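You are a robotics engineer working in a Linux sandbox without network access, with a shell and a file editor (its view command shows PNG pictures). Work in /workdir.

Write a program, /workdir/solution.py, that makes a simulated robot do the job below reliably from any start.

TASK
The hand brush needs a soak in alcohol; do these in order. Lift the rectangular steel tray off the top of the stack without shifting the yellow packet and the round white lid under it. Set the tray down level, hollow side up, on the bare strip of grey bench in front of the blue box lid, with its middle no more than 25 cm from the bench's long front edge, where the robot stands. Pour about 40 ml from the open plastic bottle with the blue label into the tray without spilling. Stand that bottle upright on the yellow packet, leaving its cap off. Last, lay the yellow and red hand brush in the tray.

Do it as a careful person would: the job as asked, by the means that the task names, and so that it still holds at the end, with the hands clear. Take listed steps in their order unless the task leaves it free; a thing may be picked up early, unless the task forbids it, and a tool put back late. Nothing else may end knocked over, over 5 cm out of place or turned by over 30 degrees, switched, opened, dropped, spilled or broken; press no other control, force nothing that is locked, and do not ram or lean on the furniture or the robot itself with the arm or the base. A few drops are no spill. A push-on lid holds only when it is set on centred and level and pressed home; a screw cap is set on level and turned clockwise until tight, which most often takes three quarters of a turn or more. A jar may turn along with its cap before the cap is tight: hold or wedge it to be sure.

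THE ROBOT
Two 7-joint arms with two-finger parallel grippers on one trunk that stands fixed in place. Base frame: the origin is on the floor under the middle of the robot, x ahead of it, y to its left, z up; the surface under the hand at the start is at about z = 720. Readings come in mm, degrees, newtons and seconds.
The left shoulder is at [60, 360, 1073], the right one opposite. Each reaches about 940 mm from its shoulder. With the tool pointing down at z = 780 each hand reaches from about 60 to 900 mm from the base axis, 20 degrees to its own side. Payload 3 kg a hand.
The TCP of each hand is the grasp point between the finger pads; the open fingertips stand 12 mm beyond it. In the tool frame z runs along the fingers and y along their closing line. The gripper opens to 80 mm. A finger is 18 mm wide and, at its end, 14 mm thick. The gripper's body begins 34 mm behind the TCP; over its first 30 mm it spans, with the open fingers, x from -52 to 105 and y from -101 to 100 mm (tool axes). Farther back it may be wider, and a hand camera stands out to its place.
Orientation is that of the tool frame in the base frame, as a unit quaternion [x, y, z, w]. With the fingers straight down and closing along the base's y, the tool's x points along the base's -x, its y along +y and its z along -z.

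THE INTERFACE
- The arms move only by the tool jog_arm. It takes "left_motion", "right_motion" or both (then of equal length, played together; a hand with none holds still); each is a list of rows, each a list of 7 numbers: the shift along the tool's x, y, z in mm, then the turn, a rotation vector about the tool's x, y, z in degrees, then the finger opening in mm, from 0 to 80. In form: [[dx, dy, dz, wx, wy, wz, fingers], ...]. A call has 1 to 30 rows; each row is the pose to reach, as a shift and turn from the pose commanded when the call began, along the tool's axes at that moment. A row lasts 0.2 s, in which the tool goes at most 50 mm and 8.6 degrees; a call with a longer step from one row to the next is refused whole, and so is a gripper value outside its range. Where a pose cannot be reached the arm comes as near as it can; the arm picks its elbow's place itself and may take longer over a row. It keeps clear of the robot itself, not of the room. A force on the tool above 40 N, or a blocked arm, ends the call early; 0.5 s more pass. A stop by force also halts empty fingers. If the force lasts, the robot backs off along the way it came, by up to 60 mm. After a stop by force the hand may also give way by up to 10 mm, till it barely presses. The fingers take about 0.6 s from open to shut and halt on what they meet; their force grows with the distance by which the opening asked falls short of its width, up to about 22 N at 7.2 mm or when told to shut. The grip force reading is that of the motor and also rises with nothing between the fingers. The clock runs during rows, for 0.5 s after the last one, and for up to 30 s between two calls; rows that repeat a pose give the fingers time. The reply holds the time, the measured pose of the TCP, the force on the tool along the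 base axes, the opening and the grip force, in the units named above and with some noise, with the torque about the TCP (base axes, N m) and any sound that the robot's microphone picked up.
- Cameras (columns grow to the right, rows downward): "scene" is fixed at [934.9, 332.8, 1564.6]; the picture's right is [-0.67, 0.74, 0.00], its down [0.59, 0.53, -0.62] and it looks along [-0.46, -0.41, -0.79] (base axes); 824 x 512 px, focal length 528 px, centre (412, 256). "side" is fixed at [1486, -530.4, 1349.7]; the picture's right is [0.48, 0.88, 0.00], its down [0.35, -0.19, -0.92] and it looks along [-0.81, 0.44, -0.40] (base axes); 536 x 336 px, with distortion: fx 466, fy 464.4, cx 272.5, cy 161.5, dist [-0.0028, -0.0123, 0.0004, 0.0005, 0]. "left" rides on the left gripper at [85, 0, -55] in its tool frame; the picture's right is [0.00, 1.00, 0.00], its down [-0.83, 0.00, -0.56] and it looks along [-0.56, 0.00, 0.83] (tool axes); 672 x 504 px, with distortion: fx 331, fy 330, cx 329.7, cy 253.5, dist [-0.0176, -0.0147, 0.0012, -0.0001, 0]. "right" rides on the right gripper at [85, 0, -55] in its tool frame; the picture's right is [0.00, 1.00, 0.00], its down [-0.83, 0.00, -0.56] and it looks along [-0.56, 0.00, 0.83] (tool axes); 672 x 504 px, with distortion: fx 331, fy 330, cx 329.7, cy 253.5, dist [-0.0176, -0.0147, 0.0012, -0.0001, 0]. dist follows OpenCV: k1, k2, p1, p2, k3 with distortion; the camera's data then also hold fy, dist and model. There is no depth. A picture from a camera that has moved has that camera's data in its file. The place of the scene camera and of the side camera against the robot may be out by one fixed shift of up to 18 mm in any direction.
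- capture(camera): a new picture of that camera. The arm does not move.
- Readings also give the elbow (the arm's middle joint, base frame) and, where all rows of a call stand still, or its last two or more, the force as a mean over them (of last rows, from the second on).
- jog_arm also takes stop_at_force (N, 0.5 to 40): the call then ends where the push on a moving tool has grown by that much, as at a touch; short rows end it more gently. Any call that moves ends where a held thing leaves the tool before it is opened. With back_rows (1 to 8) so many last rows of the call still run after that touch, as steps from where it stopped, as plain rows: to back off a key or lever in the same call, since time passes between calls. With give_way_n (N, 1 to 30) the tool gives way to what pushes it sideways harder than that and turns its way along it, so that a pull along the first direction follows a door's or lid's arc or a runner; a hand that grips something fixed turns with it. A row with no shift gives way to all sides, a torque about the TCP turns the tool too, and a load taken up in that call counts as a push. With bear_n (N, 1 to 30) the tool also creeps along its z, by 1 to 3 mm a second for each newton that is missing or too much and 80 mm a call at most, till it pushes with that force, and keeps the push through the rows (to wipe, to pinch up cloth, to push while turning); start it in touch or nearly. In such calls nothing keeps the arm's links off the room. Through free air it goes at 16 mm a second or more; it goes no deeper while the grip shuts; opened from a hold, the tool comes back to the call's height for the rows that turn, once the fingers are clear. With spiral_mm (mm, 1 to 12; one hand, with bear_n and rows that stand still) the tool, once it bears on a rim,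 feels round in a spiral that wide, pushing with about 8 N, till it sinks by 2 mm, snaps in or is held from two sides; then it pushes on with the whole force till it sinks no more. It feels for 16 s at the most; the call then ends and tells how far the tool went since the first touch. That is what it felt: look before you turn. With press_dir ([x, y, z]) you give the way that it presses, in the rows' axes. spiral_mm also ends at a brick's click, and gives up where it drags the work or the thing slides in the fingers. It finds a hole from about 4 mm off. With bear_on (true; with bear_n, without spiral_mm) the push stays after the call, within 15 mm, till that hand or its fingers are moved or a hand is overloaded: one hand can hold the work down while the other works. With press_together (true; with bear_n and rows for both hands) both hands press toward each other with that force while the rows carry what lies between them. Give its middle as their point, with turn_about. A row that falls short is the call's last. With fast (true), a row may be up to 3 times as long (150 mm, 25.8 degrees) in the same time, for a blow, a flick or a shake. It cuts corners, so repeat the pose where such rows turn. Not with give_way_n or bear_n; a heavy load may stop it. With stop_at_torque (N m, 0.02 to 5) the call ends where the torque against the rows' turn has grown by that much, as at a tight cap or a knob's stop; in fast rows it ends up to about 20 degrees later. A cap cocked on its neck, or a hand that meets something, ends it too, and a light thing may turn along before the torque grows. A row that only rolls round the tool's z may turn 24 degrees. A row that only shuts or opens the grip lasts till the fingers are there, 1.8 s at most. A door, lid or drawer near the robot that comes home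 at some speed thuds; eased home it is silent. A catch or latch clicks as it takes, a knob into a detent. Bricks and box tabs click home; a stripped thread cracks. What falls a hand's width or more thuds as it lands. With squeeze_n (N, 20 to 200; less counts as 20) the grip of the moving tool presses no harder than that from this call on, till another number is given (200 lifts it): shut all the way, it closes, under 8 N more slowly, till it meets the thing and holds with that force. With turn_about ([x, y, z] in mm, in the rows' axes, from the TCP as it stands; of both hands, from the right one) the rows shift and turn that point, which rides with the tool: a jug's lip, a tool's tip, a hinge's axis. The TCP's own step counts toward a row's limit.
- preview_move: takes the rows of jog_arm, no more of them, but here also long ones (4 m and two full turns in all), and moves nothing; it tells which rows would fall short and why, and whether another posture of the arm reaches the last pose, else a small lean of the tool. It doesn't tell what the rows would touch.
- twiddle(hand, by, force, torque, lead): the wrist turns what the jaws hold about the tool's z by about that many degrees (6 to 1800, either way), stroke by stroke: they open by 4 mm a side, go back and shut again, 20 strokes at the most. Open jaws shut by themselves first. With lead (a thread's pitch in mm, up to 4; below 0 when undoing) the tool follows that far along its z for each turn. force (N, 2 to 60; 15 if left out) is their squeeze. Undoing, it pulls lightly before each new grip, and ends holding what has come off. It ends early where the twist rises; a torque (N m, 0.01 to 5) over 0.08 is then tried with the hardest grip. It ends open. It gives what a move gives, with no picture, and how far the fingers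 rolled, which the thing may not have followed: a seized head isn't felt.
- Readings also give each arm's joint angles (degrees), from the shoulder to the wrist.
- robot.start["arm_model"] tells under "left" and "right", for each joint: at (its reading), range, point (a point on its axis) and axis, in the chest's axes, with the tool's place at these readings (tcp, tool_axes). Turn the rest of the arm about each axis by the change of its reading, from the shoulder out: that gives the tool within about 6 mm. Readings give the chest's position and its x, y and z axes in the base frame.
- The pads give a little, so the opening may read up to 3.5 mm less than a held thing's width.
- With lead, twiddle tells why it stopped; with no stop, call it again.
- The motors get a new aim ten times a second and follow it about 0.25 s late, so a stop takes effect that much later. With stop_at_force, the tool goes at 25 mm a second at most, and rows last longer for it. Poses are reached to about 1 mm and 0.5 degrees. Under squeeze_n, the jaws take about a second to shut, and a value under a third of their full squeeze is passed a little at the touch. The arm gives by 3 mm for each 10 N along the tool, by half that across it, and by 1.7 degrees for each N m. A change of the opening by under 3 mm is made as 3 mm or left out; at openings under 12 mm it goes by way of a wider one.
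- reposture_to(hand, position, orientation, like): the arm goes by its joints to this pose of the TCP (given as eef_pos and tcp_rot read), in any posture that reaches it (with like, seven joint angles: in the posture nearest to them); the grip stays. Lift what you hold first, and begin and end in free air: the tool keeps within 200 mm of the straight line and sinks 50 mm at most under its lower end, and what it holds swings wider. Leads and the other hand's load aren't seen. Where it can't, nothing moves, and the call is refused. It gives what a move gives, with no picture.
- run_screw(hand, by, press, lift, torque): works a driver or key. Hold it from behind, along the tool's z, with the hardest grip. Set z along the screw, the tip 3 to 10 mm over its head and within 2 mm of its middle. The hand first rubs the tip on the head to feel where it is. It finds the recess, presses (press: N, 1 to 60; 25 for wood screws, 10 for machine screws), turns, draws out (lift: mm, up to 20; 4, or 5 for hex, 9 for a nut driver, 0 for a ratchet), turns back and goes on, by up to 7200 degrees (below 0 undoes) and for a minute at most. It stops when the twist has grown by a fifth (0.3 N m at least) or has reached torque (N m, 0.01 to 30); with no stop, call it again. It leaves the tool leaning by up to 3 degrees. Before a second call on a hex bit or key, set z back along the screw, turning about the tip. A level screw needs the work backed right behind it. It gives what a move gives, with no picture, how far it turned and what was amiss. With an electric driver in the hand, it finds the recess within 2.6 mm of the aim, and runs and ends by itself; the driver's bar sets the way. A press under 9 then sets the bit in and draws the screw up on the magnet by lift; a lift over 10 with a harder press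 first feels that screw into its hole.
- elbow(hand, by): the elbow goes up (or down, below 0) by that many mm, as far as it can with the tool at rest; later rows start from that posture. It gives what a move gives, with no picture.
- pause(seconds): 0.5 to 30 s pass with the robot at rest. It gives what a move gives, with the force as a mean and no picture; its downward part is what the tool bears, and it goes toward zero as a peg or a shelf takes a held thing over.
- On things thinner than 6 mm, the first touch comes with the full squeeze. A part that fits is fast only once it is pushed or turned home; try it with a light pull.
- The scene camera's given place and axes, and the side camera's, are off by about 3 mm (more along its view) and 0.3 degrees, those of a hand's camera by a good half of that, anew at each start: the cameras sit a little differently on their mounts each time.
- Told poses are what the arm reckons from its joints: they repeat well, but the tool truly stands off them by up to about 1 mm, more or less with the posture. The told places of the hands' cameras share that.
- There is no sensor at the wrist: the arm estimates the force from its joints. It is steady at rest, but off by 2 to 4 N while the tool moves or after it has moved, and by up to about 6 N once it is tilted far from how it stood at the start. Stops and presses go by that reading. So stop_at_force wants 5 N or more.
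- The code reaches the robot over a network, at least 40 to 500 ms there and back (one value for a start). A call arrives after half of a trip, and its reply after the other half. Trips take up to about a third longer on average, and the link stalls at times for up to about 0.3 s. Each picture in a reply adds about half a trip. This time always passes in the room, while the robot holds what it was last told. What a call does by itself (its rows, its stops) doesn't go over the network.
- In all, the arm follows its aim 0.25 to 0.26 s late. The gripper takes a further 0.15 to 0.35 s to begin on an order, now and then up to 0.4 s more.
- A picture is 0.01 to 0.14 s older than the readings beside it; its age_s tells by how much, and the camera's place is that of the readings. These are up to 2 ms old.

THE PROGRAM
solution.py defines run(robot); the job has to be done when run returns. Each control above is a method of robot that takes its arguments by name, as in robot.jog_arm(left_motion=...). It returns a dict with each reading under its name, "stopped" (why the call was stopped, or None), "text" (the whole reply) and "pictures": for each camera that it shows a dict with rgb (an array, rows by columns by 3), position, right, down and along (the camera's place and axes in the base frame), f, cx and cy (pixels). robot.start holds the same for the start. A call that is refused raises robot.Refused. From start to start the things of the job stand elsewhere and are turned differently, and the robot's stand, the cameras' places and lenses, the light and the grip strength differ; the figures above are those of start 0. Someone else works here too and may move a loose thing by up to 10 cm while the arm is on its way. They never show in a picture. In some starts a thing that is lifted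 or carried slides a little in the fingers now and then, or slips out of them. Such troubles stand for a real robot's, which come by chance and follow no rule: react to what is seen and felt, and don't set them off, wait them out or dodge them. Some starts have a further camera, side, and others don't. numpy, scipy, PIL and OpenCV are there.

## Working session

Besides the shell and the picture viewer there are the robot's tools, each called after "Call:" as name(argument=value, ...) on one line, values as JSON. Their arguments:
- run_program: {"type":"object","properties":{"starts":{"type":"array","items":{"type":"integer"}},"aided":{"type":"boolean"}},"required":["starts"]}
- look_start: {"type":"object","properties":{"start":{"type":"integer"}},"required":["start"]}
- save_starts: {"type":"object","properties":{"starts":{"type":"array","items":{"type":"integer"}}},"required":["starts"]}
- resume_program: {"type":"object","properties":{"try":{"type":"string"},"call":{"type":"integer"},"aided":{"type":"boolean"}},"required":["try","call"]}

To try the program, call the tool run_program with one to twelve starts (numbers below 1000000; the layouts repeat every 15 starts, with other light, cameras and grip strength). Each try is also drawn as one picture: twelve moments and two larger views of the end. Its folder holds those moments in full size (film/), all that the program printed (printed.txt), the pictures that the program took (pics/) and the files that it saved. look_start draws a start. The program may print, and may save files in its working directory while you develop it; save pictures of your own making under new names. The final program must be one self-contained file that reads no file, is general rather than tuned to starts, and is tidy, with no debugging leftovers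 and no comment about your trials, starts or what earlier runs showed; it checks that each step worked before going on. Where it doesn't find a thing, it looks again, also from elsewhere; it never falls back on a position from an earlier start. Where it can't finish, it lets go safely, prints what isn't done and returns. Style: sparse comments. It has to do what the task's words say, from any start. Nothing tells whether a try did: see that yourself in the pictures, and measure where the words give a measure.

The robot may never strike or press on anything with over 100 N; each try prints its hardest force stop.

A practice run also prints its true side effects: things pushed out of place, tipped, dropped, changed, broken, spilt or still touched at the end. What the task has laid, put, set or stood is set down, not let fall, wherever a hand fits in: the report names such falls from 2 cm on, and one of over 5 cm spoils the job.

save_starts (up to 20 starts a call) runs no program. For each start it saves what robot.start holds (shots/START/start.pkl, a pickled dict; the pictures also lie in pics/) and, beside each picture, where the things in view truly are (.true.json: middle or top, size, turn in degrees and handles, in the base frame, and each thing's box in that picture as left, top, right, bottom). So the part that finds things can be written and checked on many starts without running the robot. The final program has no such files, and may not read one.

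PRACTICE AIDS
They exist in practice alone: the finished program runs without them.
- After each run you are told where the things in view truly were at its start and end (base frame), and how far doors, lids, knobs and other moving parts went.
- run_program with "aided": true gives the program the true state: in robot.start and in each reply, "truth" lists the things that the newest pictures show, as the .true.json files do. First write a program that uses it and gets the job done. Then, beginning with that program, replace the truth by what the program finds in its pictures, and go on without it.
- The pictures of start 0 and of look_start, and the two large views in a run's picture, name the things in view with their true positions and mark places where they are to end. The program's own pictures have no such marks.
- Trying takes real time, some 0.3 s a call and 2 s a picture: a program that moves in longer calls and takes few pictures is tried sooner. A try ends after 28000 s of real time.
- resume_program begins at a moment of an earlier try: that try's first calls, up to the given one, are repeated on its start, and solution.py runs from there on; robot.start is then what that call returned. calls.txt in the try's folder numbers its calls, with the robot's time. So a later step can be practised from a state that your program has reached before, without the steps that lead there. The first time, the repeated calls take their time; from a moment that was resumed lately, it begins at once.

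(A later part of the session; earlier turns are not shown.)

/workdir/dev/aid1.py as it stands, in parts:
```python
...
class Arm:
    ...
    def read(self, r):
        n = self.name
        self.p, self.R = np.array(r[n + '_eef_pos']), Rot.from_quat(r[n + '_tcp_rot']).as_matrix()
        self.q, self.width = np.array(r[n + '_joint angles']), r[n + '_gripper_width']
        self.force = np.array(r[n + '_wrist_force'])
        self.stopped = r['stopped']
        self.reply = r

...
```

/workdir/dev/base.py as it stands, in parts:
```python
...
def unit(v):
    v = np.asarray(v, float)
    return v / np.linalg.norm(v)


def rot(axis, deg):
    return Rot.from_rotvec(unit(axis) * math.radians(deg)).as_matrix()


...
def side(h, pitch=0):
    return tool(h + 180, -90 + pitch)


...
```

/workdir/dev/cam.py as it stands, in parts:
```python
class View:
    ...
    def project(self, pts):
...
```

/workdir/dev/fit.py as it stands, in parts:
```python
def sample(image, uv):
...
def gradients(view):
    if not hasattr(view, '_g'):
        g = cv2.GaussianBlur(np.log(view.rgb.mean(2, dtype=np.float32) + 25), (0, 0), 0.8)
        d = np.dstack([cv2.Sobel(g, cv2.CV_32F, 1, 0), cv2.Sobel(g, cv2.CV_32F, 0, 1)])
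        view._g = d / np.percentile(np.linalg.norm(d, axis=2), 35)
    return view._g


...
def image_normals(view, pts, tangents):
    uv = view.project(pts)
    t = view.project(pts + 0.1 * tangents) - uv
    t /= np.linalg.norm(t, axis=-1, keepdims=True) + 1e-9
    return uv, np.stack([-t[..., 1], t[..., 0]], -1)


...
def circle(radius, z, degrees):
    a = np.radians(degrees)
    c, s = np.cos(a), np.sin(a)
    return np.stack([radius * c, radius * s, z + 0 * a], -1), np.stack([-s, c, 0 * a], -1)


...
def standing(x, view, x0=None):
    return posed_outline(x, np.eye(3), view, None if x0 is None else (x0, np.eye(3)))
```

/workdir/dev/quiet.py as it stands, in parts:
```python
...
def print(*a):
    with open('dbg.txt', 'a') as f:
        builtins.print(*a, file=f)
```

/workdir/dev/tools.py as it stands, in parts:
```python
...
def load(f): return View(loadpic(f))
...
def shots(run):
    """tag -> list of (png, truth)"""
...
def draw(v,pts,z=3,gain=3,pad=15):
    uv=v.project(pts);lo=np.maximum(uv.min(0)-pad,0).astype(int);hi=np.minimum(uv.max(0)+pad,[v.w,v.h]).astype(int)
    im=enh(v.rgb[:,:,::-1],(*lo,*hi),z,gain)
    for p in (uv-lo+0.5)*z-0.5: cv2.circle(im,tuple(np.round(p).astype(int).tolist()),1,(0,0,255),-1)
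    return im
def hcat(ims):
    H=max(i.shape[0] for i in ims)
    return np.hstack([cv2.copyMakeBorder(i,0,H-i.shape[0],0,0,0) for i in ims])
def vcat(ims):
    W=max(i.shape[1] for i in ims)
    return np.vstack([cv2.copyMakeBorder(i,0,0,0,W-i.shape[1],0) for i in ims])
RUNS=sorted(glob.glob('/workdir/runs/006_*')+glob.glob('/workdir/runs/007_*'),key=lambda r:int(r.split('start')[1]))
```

```bash
cd /workdir; cat > /tmp/m.py <<'E'
exec(open('/workdir/dev/tools.py').read())
s=shots('/workdir/runs/007_start3')
ims=[cv2.imread(s[t][0][0]) for t in ('L1','L2','R1','R2','T1','T6')]
cv2.imwrite('/workdir/v/a.png',vcat([hcat(ims[:3]),hcat(ims[3:])]))
E
python3 /tmp/m.py
```

```text
(no output)
```

View /workdir/v/a.png

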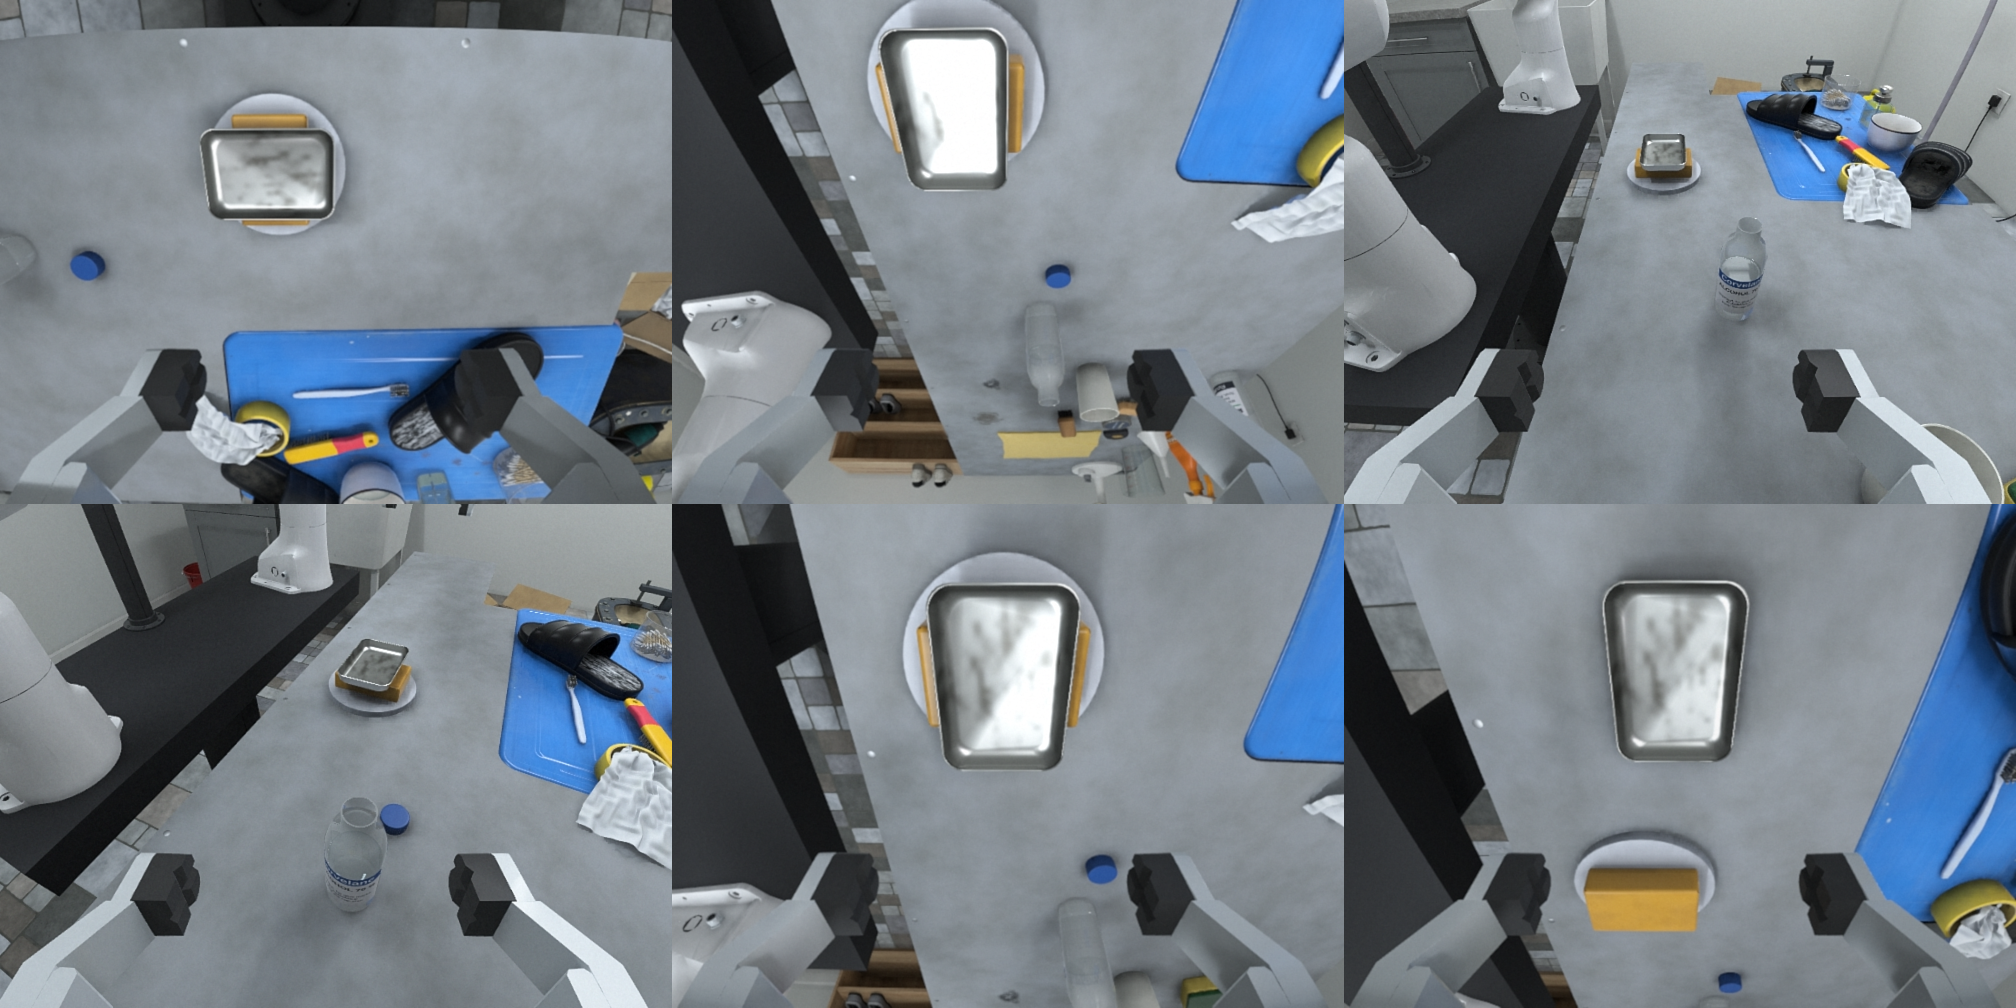

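```bash
cd /workdir; cat > /tmp/m.py <<'E'
exec(open('/workdir/dev/tools.py').read())
rows=[]
for r in (RUNS[2],RUNS[5]):
    s=shots(r);ims=[]
    for t in ('B0','B1','B2','B3','I0','I1'):
        f,T=s[t][-1];v=load(f)
        foot=np.array(T['bottle']['centre'])-[0,0,75]
        pts,_=standing(foot,v)
        uv=v.project(pts);lo=np.maximum(uv.min(0)-10,0).astype(int);hi=np.minimum(uv.max(0)+[10,30],[v.w,v.h]).astype(int)
        z=560/(hi[1]-lo[1])
        ims.append(enh(v.rgb[:,:,::-1],(*lo,*hi),z,2.5))
    rows.append(hcat(ims))
cv2.imwrite('/workdir/v/a.png',vcat(rows))
E
python3 /tmp/m.py
```

```text
(no output)
```

View /workdir/v/a.png

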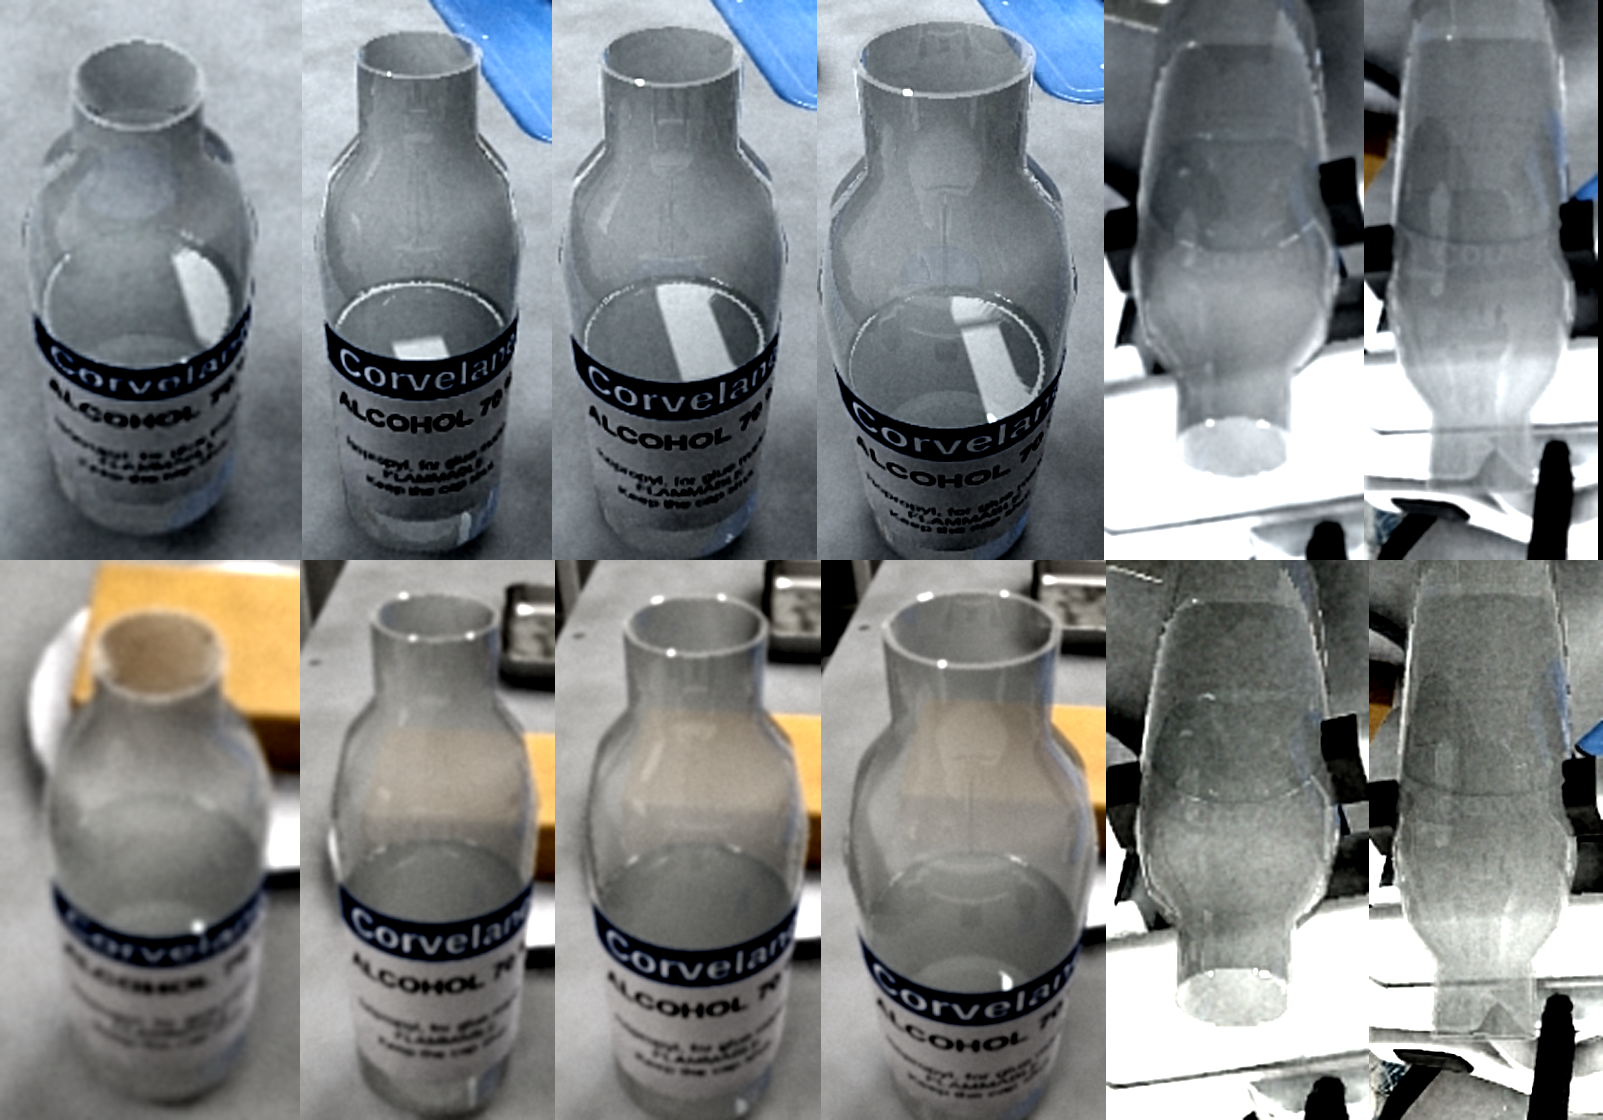

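```bash
cd /workdir; cat > /tmp/m.py <<'E'
exec(open('/workdir/dev/tools.py').read())
rows=[]
for r in (RUNS[2],RUNS[12]):
    print(r)
    s=shots(r);ims=[]
    for t in ('B4','B5','B7','P76','P','B8'):
        f,T=s[t][-1];v=load(f)
        ims.append(enh(v.rgb[:,:,::-1],(170,0,500,504),1.0,1.8))
    rows.append(hcat(ims))
cv2.imwrite('/workdir/v/a.png',vcat(rows))
E
python3 /tmp/m.py
```

```text
/workdir/runs/007_start3
/workdir/runs/007_start13
```

View /workdir/v/a.png

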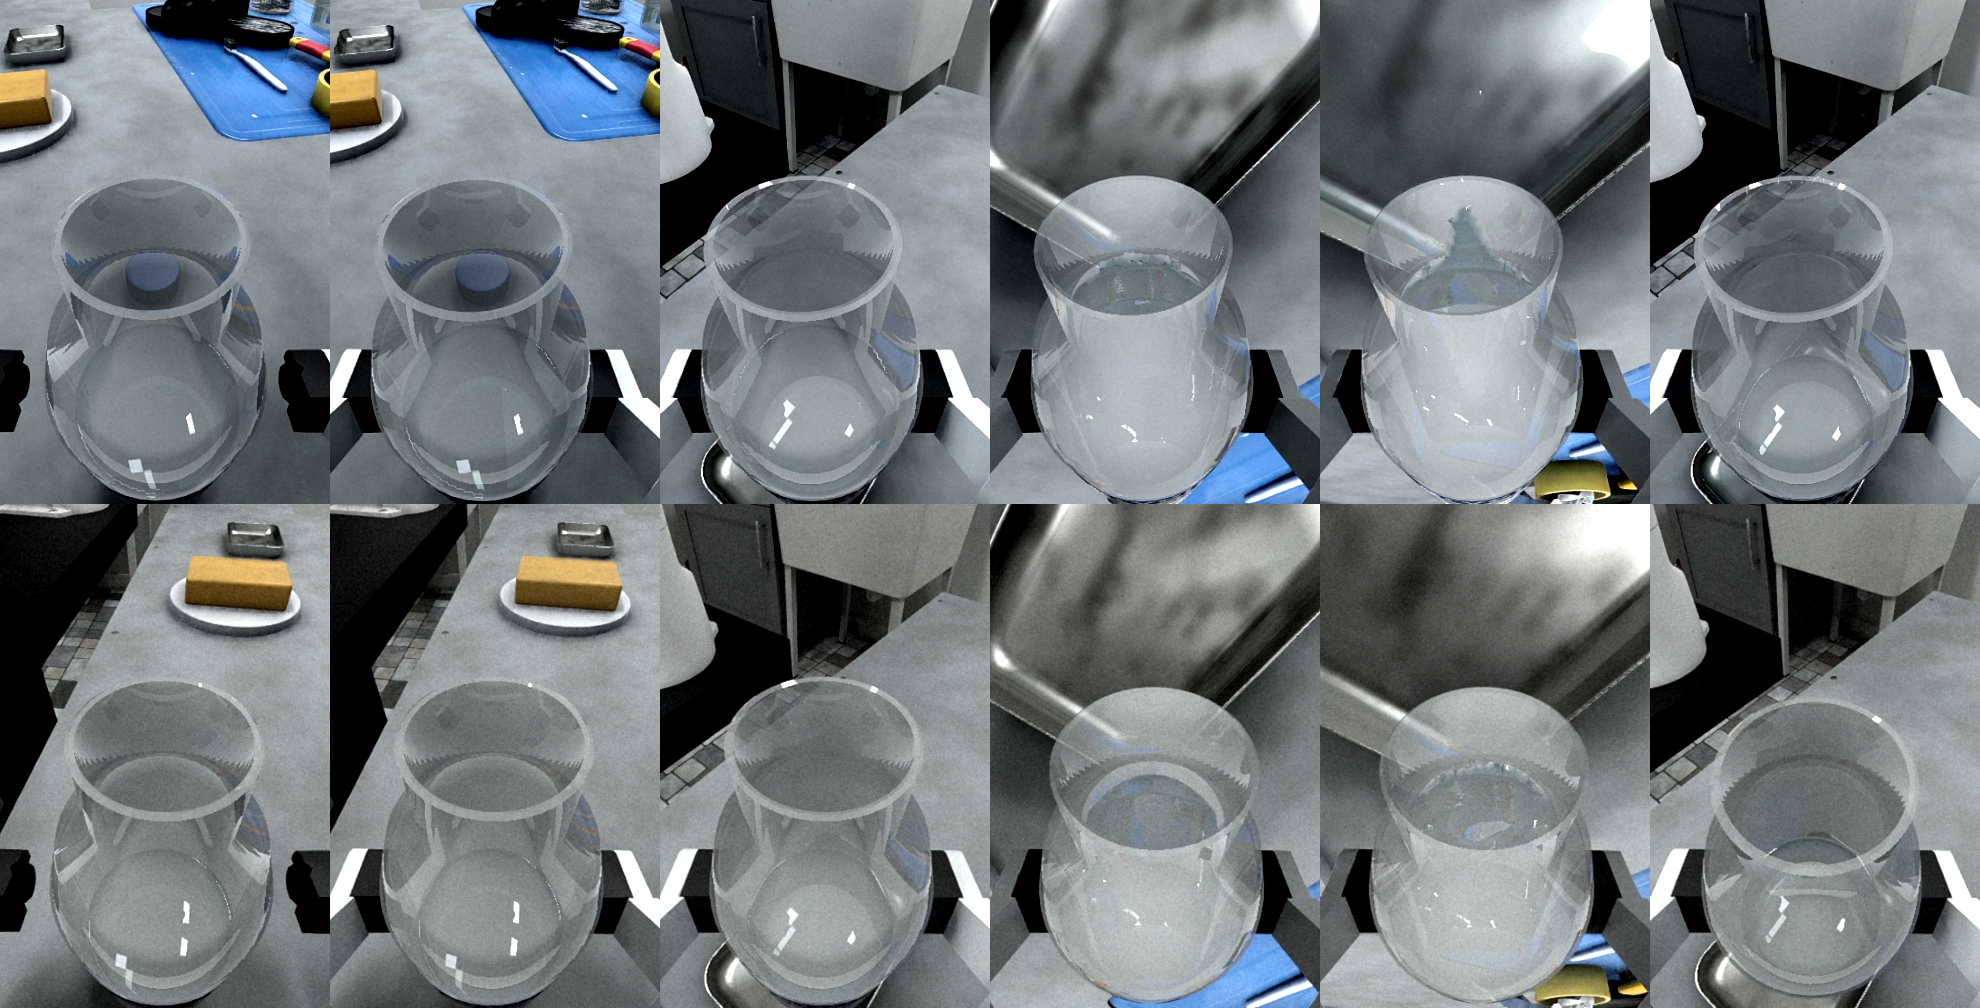

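```bash
cd /workdir; cat > /tmp/m.py <<'E'
exec(open('/workdir/dev/tools.py').read())
# signed ring fit, then silhouettes averaged
def ringscore(v,c,r,angs):
    pts,t=circle(r,0,angs);pts=pts+c
    uv,n=image_normals(v,pts,t)
    out=v.project(c+(pts-c)*1.01)-uv
    n*=np.sign((n*out).sum(1))[:,None]
    return (sample(gradients(v),uv)*n).sum(1)
acc={}
fits={}
for r in RUNS:
    s=shots(r);vs=[load(s[t][-1][0]) for t in ('B0','B1','B2','B3','B4')]
    foot=np.array(s['B0'][-1][1]['bottle']['centre'])-[0,0,75]
    from scipy.optimize import minimize
    A=np.arange(0,360,5.)
    def cost(x):
        return -sum((np.tanh(ringscore(v,x+[0,0,150],12.7,A)/8)).mean() for v in vs)
    best=min((minimize(cost,foot+d,method='Nelder-Mead',options=dict(initial_simplex=np.vstack([foot+d,foot+d+np.eye(3)]),xatol=.02,fatol=1e-3)) for d in np.random.default_rng(0).normal(0,1.5,(12,3))),key=lambda r:r.fun)
    x=best.x;fits[r]=x
    print(r[-8:],x-foot,round(best.fun/5,2))
    for t,v in zip(range(5),vs):
        rr=np.arange(10,17,0.05)
        a0=math.degrees(math.atan2(*(v.pos-x)[1::-1]))
        acc.setdefault(t,[]).append([np.tanh(ringscore(v,x+[0,0,150],q,A+a0)/8) for q in rr])
pickle.dump(fits,open('/tmp/fits.pkl','wb'))
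ims=[cv2.resize(np.clip(128+160*np.mean(acc[t],0),0,255).astype(np.uint8),None,fx=4,fy=3,interpolation=0) for t in range(5)]
cv2.imwrite('/workdir/v/a.png',hcat(ims))
for t in range(5):
    m=np.mean(acc[t],0);print(t,[ (round(rr[m[:,k].argmax()],2),round(rr[m[:,k].argmin()],2)) for k in (0,18,36,54)])
E
python3 /tmp/m.py | sed 's/np.float64//g'
```

```text
7_start0 [ 0.9 -0.1  0.1] -0.81
6_start1 [ 0.4  0.  -2. ] -0.71
7_start3 [-3.4 -0.6  0.4] -0.68
7_start4 [ 0.5 -1.5  0. ] -0.66
7_start5 [-0.9  2.  -2.1] -0.77
7_start6 [ 1.  -2.  -0.8] -0.69
7_start7 [ 0.9 -0.1 -0.1] -0.57
7_start8 [ 2.7 -4.8  2.6] -0.76
7_start9 [-2.   3.1 -0.5] -0.64
_start10 [ 2.   3.2 -1.8] -0.79
_start11 [ 1.1  2.2 -2.9] -0.68
_start12 [ 0.7 -2.3 -0.8] -0.17
_start13 [-0.1 -0.9  0.4] -0.66
0 [((11.75), (14.25)), ((11.2), (14.45)), ((12.25), (16.5)), ((12.05), (14.95))]
1 [((11.65), (15.55)), ((12.4), (14.2)), ((11.9), (16.95)), ((12.3), (14.7))]
2 [((12.1), (14.65)), ((12.45), (14.15)), ((12.15), (15.95)), ((12.45), (14.95))]
3 [((12.55), (14.25)), ((12.85), (14.2)), ((12.55), (15.0)), ((12.4), (13.85))]
4 [((12.8), (14.05)), ((12.65), (13.6)), ((12.55), (13.85)), ((12.55), (13.35))]
```

View /workdir/v/a.png

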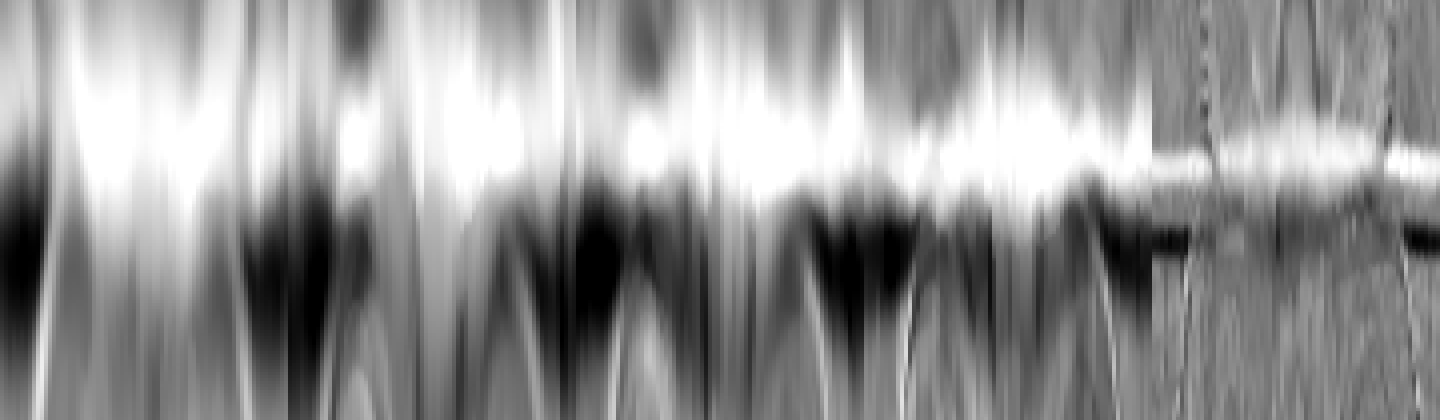

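```bash
cd /workdir; cat > /tmp/m.py <<'E'
exec(open('/workdir/dev/tools.py').read())
rows=[]
for r,t in ((RUNS[2],'B1'),(RUNS[7],'B1'),(RUNS[2],'T1'),(RUNS[2],'T2')):
    s=shots(r);v=load(s[t][-1][0]);print(v.f,v.c,v.w,v.h)
    im=(255*(v.rgb[320:470,90:570,::-1]/255.)**0.6).astype(np.uint8)
    rows.append(cv2.resize(im,None,fx=2.5,fy=2.5,interpolation=cv2.INTER_CUBIC))
cv2.imwrite('/workdir/v/a.png',vcat(rows))
for i in range(20):
    s=pickle.load(open(f'/workdir/shots/{i}/start.pkl','rb'))
    for h in ('left','right')[:1]:
        v=View(s['pictures'][h]);R=Rot.from_quat(s[h+'_tcp_rot']).as_matrix()
        print(i,R.T@(v.pos-s[h+'_eef_pos']),v.f,v.c,v.w,np.round((v.axes@R)[2],3).tolist(),s[h+'_gripper_width'])
E
python3 /tmp/m.py
```

```text
[331. 330.] [329.7 253.5] 672 504
[331. 330.] [329.7 253.5] 672 504
[331. 330.] [329.7 253.5] 672 504
[331. 330.] [329.7 253.5] 672 504
0 [ 85.5  -0.1 -54.5] [331. 330.] [329.7 253.5] 672 [-0.562, 0.0, 0.827] 80.1
1 [ 84.6   0.  -54.4] [331. 330.] [329.7 253.5] 672 [-0.562, 0.001, 0.827] 80.1
2 [ 84.8   0.3 -54.2] [331. 330.] [329.7 253.5] 672 [-0.561, 0.0, 0.828] 80.0
3 [ 85.6  -0.4 -54.3] [331. 330.] [329.7 253.5] 672 [-0.563, 0.001, 0.827] 79.9
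4 [ 84.7  -0.3 -54.2] [331. 330.] [329.7 253.5] 672 [-0.563, 0.0, 0.827] 80.1
5 [ 85.7   0.1 -54.4] [331. 330.] [329.7 253.5] 672 [-0.562, 0.001, 0.827] 79.9
6 [ 84.3  -0.3 -54.1] [331. 330.] [329.7 253.5] 672 [-0.562, -0.0, 0.827] 80.0
7 [ 84.4  -0.6 -54.1] [331. 330.] [329.7 253.5] 672 [-0.562, -0.002, 0.827] 79.9
8 [ 84.8   0.5 -54.4] [331. 330.] [329.7 253.5] 672 [-0.56, -0.001, 0.829] 80.0
9 [ 85.7   0.5 -54. ] [331. 330.] [329.7 253.5] 672 [-0.562, 0.0, 0.827] 80.0
10 [ 85.3   0.8 -54.4] [331. 330.] [329.7 253.5] 672 [-0.562, 0.0, 0.827] 80.0
11 [ 84.9   0.1 -54.2] [331. 330.] [329.7 253.5] 672 [-0.562, -0.001, 0.827] 80.0
12 [ 85.4   0.6 -54. ] [331. 330.] [329.7 253.5] 672 [-0.564, -0.0, 0.826] 80.0
13 [ 85.2  -0.8 -53.9] [331. 330.] [329.7 253.5] 672 [-0.563, 0.0, 0.826] 80.0
14 [ 84.8  -0.2 -54.4] [331. 330.] [329.7 253.5] 672 [-0.563, 0.0, 0.826] 80.0
15 [ 85.2   0.7 -53.9] [331. 330.] [329.7 253.5] 672 [-0.562, 0.0, 0.827] 80.2
16 [ 85.4   0.8 -54.2] [331. 330.] [329.7 253.5] 672 [-0.562, 0.001, 0.827] 80.0
17 [ 85.5  -0.4 -54.6] [331. 330.] [329.7 253.5] 672 [-0.562, 0.001, 0.827] 80.0
18 [ 84.4   0.1 -54.5] [331. 330.] [329.7 253.5] 672 [-0.562, 0.001, 0.827] 80.1
19 [ 84.4  -0.1 -54.3] [331. 330.] [329.7 253.5] 672 [-0.562, -0.002, 0.827] 80.1
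```

View /workdir/v/a.png

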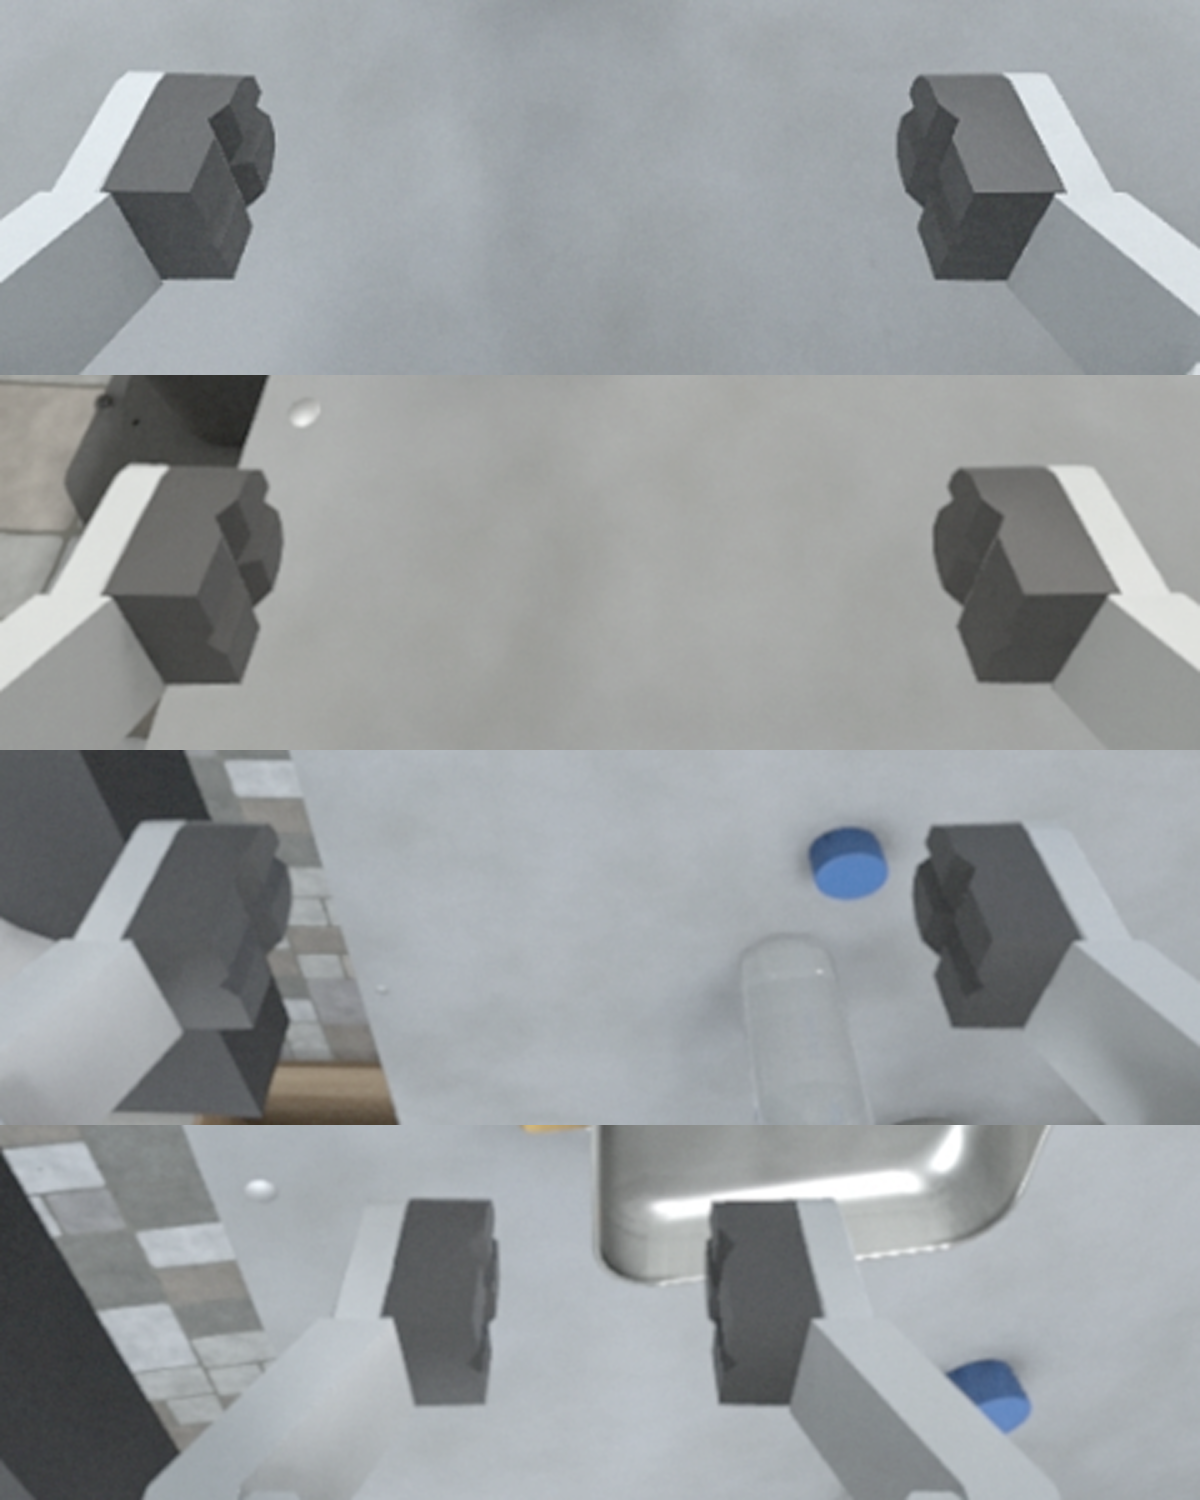

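```bash
cd /workdir; cp dev/fit.py dev/fit_old.py; cat > dev/fit.py <<'E'


def sample(image, uv):
    flat_uv = np.ascontiguousarray(uv, np.float32).reshape(-1, 2)
    n = len(flat_uv)
    grid = np.zeros((-(-n // 1024) * 1024, 2), np.float32)
    grid[:n] = flat_uv
    out = cv2.remap(image, grid.reshape(-1, 1024, 2), None, cv2.INTER_CUBIC)
    return out.reshape(len(grid), *image.shape[2:])[:n].reshape(*uv.shape[:-1], *image.shape[2:])


def gradients(view):
    if not hasattr(view, '_g'):
        g = cv2.GaussianBlur(np.log(view.rgb.mean(2, dtype=np.float32) + 25), (0, 0), 0.8)
        d = np.dstack([cv2.Sobel(g, cv2.CV_32F, 1, 0), cv2.Sobel(g, cv2.CV_32F, 0, 1)])
        view._g = d / np.percentile(np.linalg.norm(d, axis=2), 35)
    return view._g


# An outline is an array of rows: point (3), tangent (3), bright side (+1 right, -1 left, 0 either).

def line(a, b, n, bright=0):
    return np.c_[np.linspace(a, b, n), np.tile([*unit(np.subtract(b, a)), bright], (n, 1))]


def arc(radius, z, degrees, bright=0):
    c, s = np.cos(np.radians(degrees)), np.sin(np.radians(degrees))
    return np.c_[radius * c, radius * s, z + 0 * c, -s, c, 0 * c, bright + 0 * c]


def placed(outline, p, R=np.eye(3)):
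    return np.c_[outline[:, :3] @ R.T + p, outline[:, 3:6] @ R.T, outline[:, 6]]


def normals(view, outline):
    uv = view.project(outline[:, :3])
    t = view.project(outline[:, :3] + 0.1 * outline[:, 3:6]) - uv
    t /= np.linalg.norm(t, axis=1, keepdims=True) + 1e-9
    return uv, np.c_[-t[:, 1], t[:, 0]]


def edge_table(view, outline, reach, soft=4):
    """For each point and each quarter pixel across the outline: how clear an edge peaks there (0 to 1)."""
    uv, n = normals(view, outline)
    g = sample(gradients(view), uv[:, None] + np.arange(-4 * reach, 4 * reach + 1)[:, None] / 4 * n[:, None])
    across = g[..., 0] * n[:, :1] + g[..., 1] * n[:, 1:]
    along = np.abs(g[..., 0] * n[:, 1:] - g[..., 1] * n[:, :1])
    across = np.where(outline[:, 6:] == 0, np.abs(across), across * outline[:, 6:])
    peak = across >= cv2.dilate(across, np.ones((1, 9), np.uint8))
    return peak * np.maximum(across - 1.5 * along, 0) / (np.abs(across) + soft)


def support(view, outline, soft=4):
    return float(edge_table(view, outline, 2, soft)[:, 4:-4].max(1).mean())


def snap(views, model, x, spread, rounds=4, soft=4):
    """Fits x so that the outline model(x, view, x0) lies on edges in the views; also gives its support."""
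    rng = np.random.default_rng(0)
    x = np.array(x, float)
    for k in range(rounds):
        sigma = np.array(spread) * 0.4 ** k
        outlines = [model(x, v, x) for v in views]
        J = []
        for v, outline in zip(views, outlines):
            uv, n = normals(v, outline)
            J.append(np.stack([((v.project(model(x + d / 20, v, x)[:, :3]) - uv) * n).sum(1) * 20 for d in np.diag(sigma)], 1))
        J = np.vstack(J)
        reach = int(np.clip(3 * np.percentile(np.linalg.norm(J, axis=1), 90), 5, 100))
        table = np.vstack([edge_table(v, outline, reach, soft) for v, outline in zip(views, outlines)])
        table[:, [0, -1]] = 0
        mean, cov = np.zeros(len(x)), np.eye(len(x))
        for i in range(10):
            blur = 4 * max(0.6, 0.15 * np.sqrt(np.median(np.einsum('ij,jk,ik->i', J, cov, J))))
            smooth = np.minimum(cv2.GaussianBlur(table, (0, 1), blur) * blur * 2.5, 1)
            tries = np.vstack([mean, rng.multivariate_normal(mean, cov, 3000 if i == 0 else 400)])
            at = np.clip((tries @ J.T + reach) * 4 + 0.5, 0, 8 * reach).astype(int)
            best = tries[np.argsort(-smooth[np.arange(len(J)), at].sum(1))[:25]]
            cov = 0.75 * np.cov(best.T, bias=True).reshape(cov.shape) + 0.2 * cov
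            mean = best[0] if i < 6 else best.mean(0)
        x = x + mean * sigma
    return x, np.mean([support(v, model(x, v, x), soft) for v in views])


PROFILE = np.array([[0, 24], [3, 27], [98, 27], [110, 25.5], [121, 22], [131, 14], [150, 14]], float)


def bottle_outline(distance, height, low=8):
    """Mouth and silhouette of an upright bottle at the origin, for an eye on its +x side."""
    parts = [arc(12.65, 150, np.arange(0, 360, 12.0), 1), arc(13.95, 150, np.arange(-60, 61, 12.0), -1)]
    z, r = PROFILE.T
    slope = np.diff(r) / np.diff(z)

    def graze(i, s):
        return math.degrees(math.acos(np.clip((r[i] - s * (z[i] - height)) / distance, -1, 1)))

    for i, s in enumerate(slope):
        a = graze(i, s)
        zs = np.arange(max(z[i], low) + 1.5, z[i + 1], 3.0)
        for sign in (1, -1):
            if 0 < a < 180 and len(zs):
                ends = [(r[i] + s * (h - z[i])) * flat(sign * a) + h * UP for h in (z[i], z[i + 1])]
                parts.append(line(*ends, int(z[i + 1] - z[i]) // 3 + 2)[1:-1])
            if i and s < slope[i - 1]:
                parts.append(arc(r[i], z[i], sign * np.arange(graze(i, slope[i - 1]) + 3, a, 6.0)))
    outline = np.vstack(parts)
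    return outline[outline[:, 2] > low]


def seen_bottle(view, foot, R, foot0, R0, low=8):
    e = R0.T @ (view.pos - foot0)
    return placed(bottle_outline(math.hypot(e[0], e[1]), e[2], low), foot, R @ rot(UP, math.degrees(math.atan2(e[1], e[0]))))


def standing(x, view, x0):
    return seen_bottle(view, x, np.eye(3), x0, np.eye(3))
E
cat >> dev/base.py <<'E'


UP = np.array([0, 0, 1.0])
BENCH = 720.0


def flat(deg):
    return np.array([math.cos(math.radians(deg)), math.sin(math.radians(deg)), 0])
E
sed -i 's/    uv=v.project(pts);lo/    pts=pts[:,:3];uv=v.project(pts);lo/' dev/tools.py
cat > /tmp/m.py <<'E'
exec(open('/workdir/dev/tools.py').read())
def pads(g):
    tip,rear,yo,yo2,yr,hw=g
    parts=[]
    for s in (1,-1):
        parts+=[line([hw,s*43,tip],[hw,s*49,tip],6,s),line([hw,s*yo,tip-2],[hw,s*yo2,rear+2],8,s),line([-hw,s*48,rear],[-hw,s*43,rear],6,s),line([hw-2,s*yr,rear],[-hw+2,s*yr,rear],8,s)]
    return np.vstack(parts)
s=pickle.load(open(f'/workdir/shots/3/start.pkl','rb'))
v=View(s['pictures']['left']);R=Rot.from_quat(s['left_tcp_rot']).as_matrix();p=np.array(s['left_eef_pos'])
o=placed(pads([9,-9,50,50,50,9]),p,R)
cv2.imwrite('/workdir/v/a.png',draw(v,o,4,1.5,40))
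E
python3 /tmp/m.py
```

```text
(no output)
```

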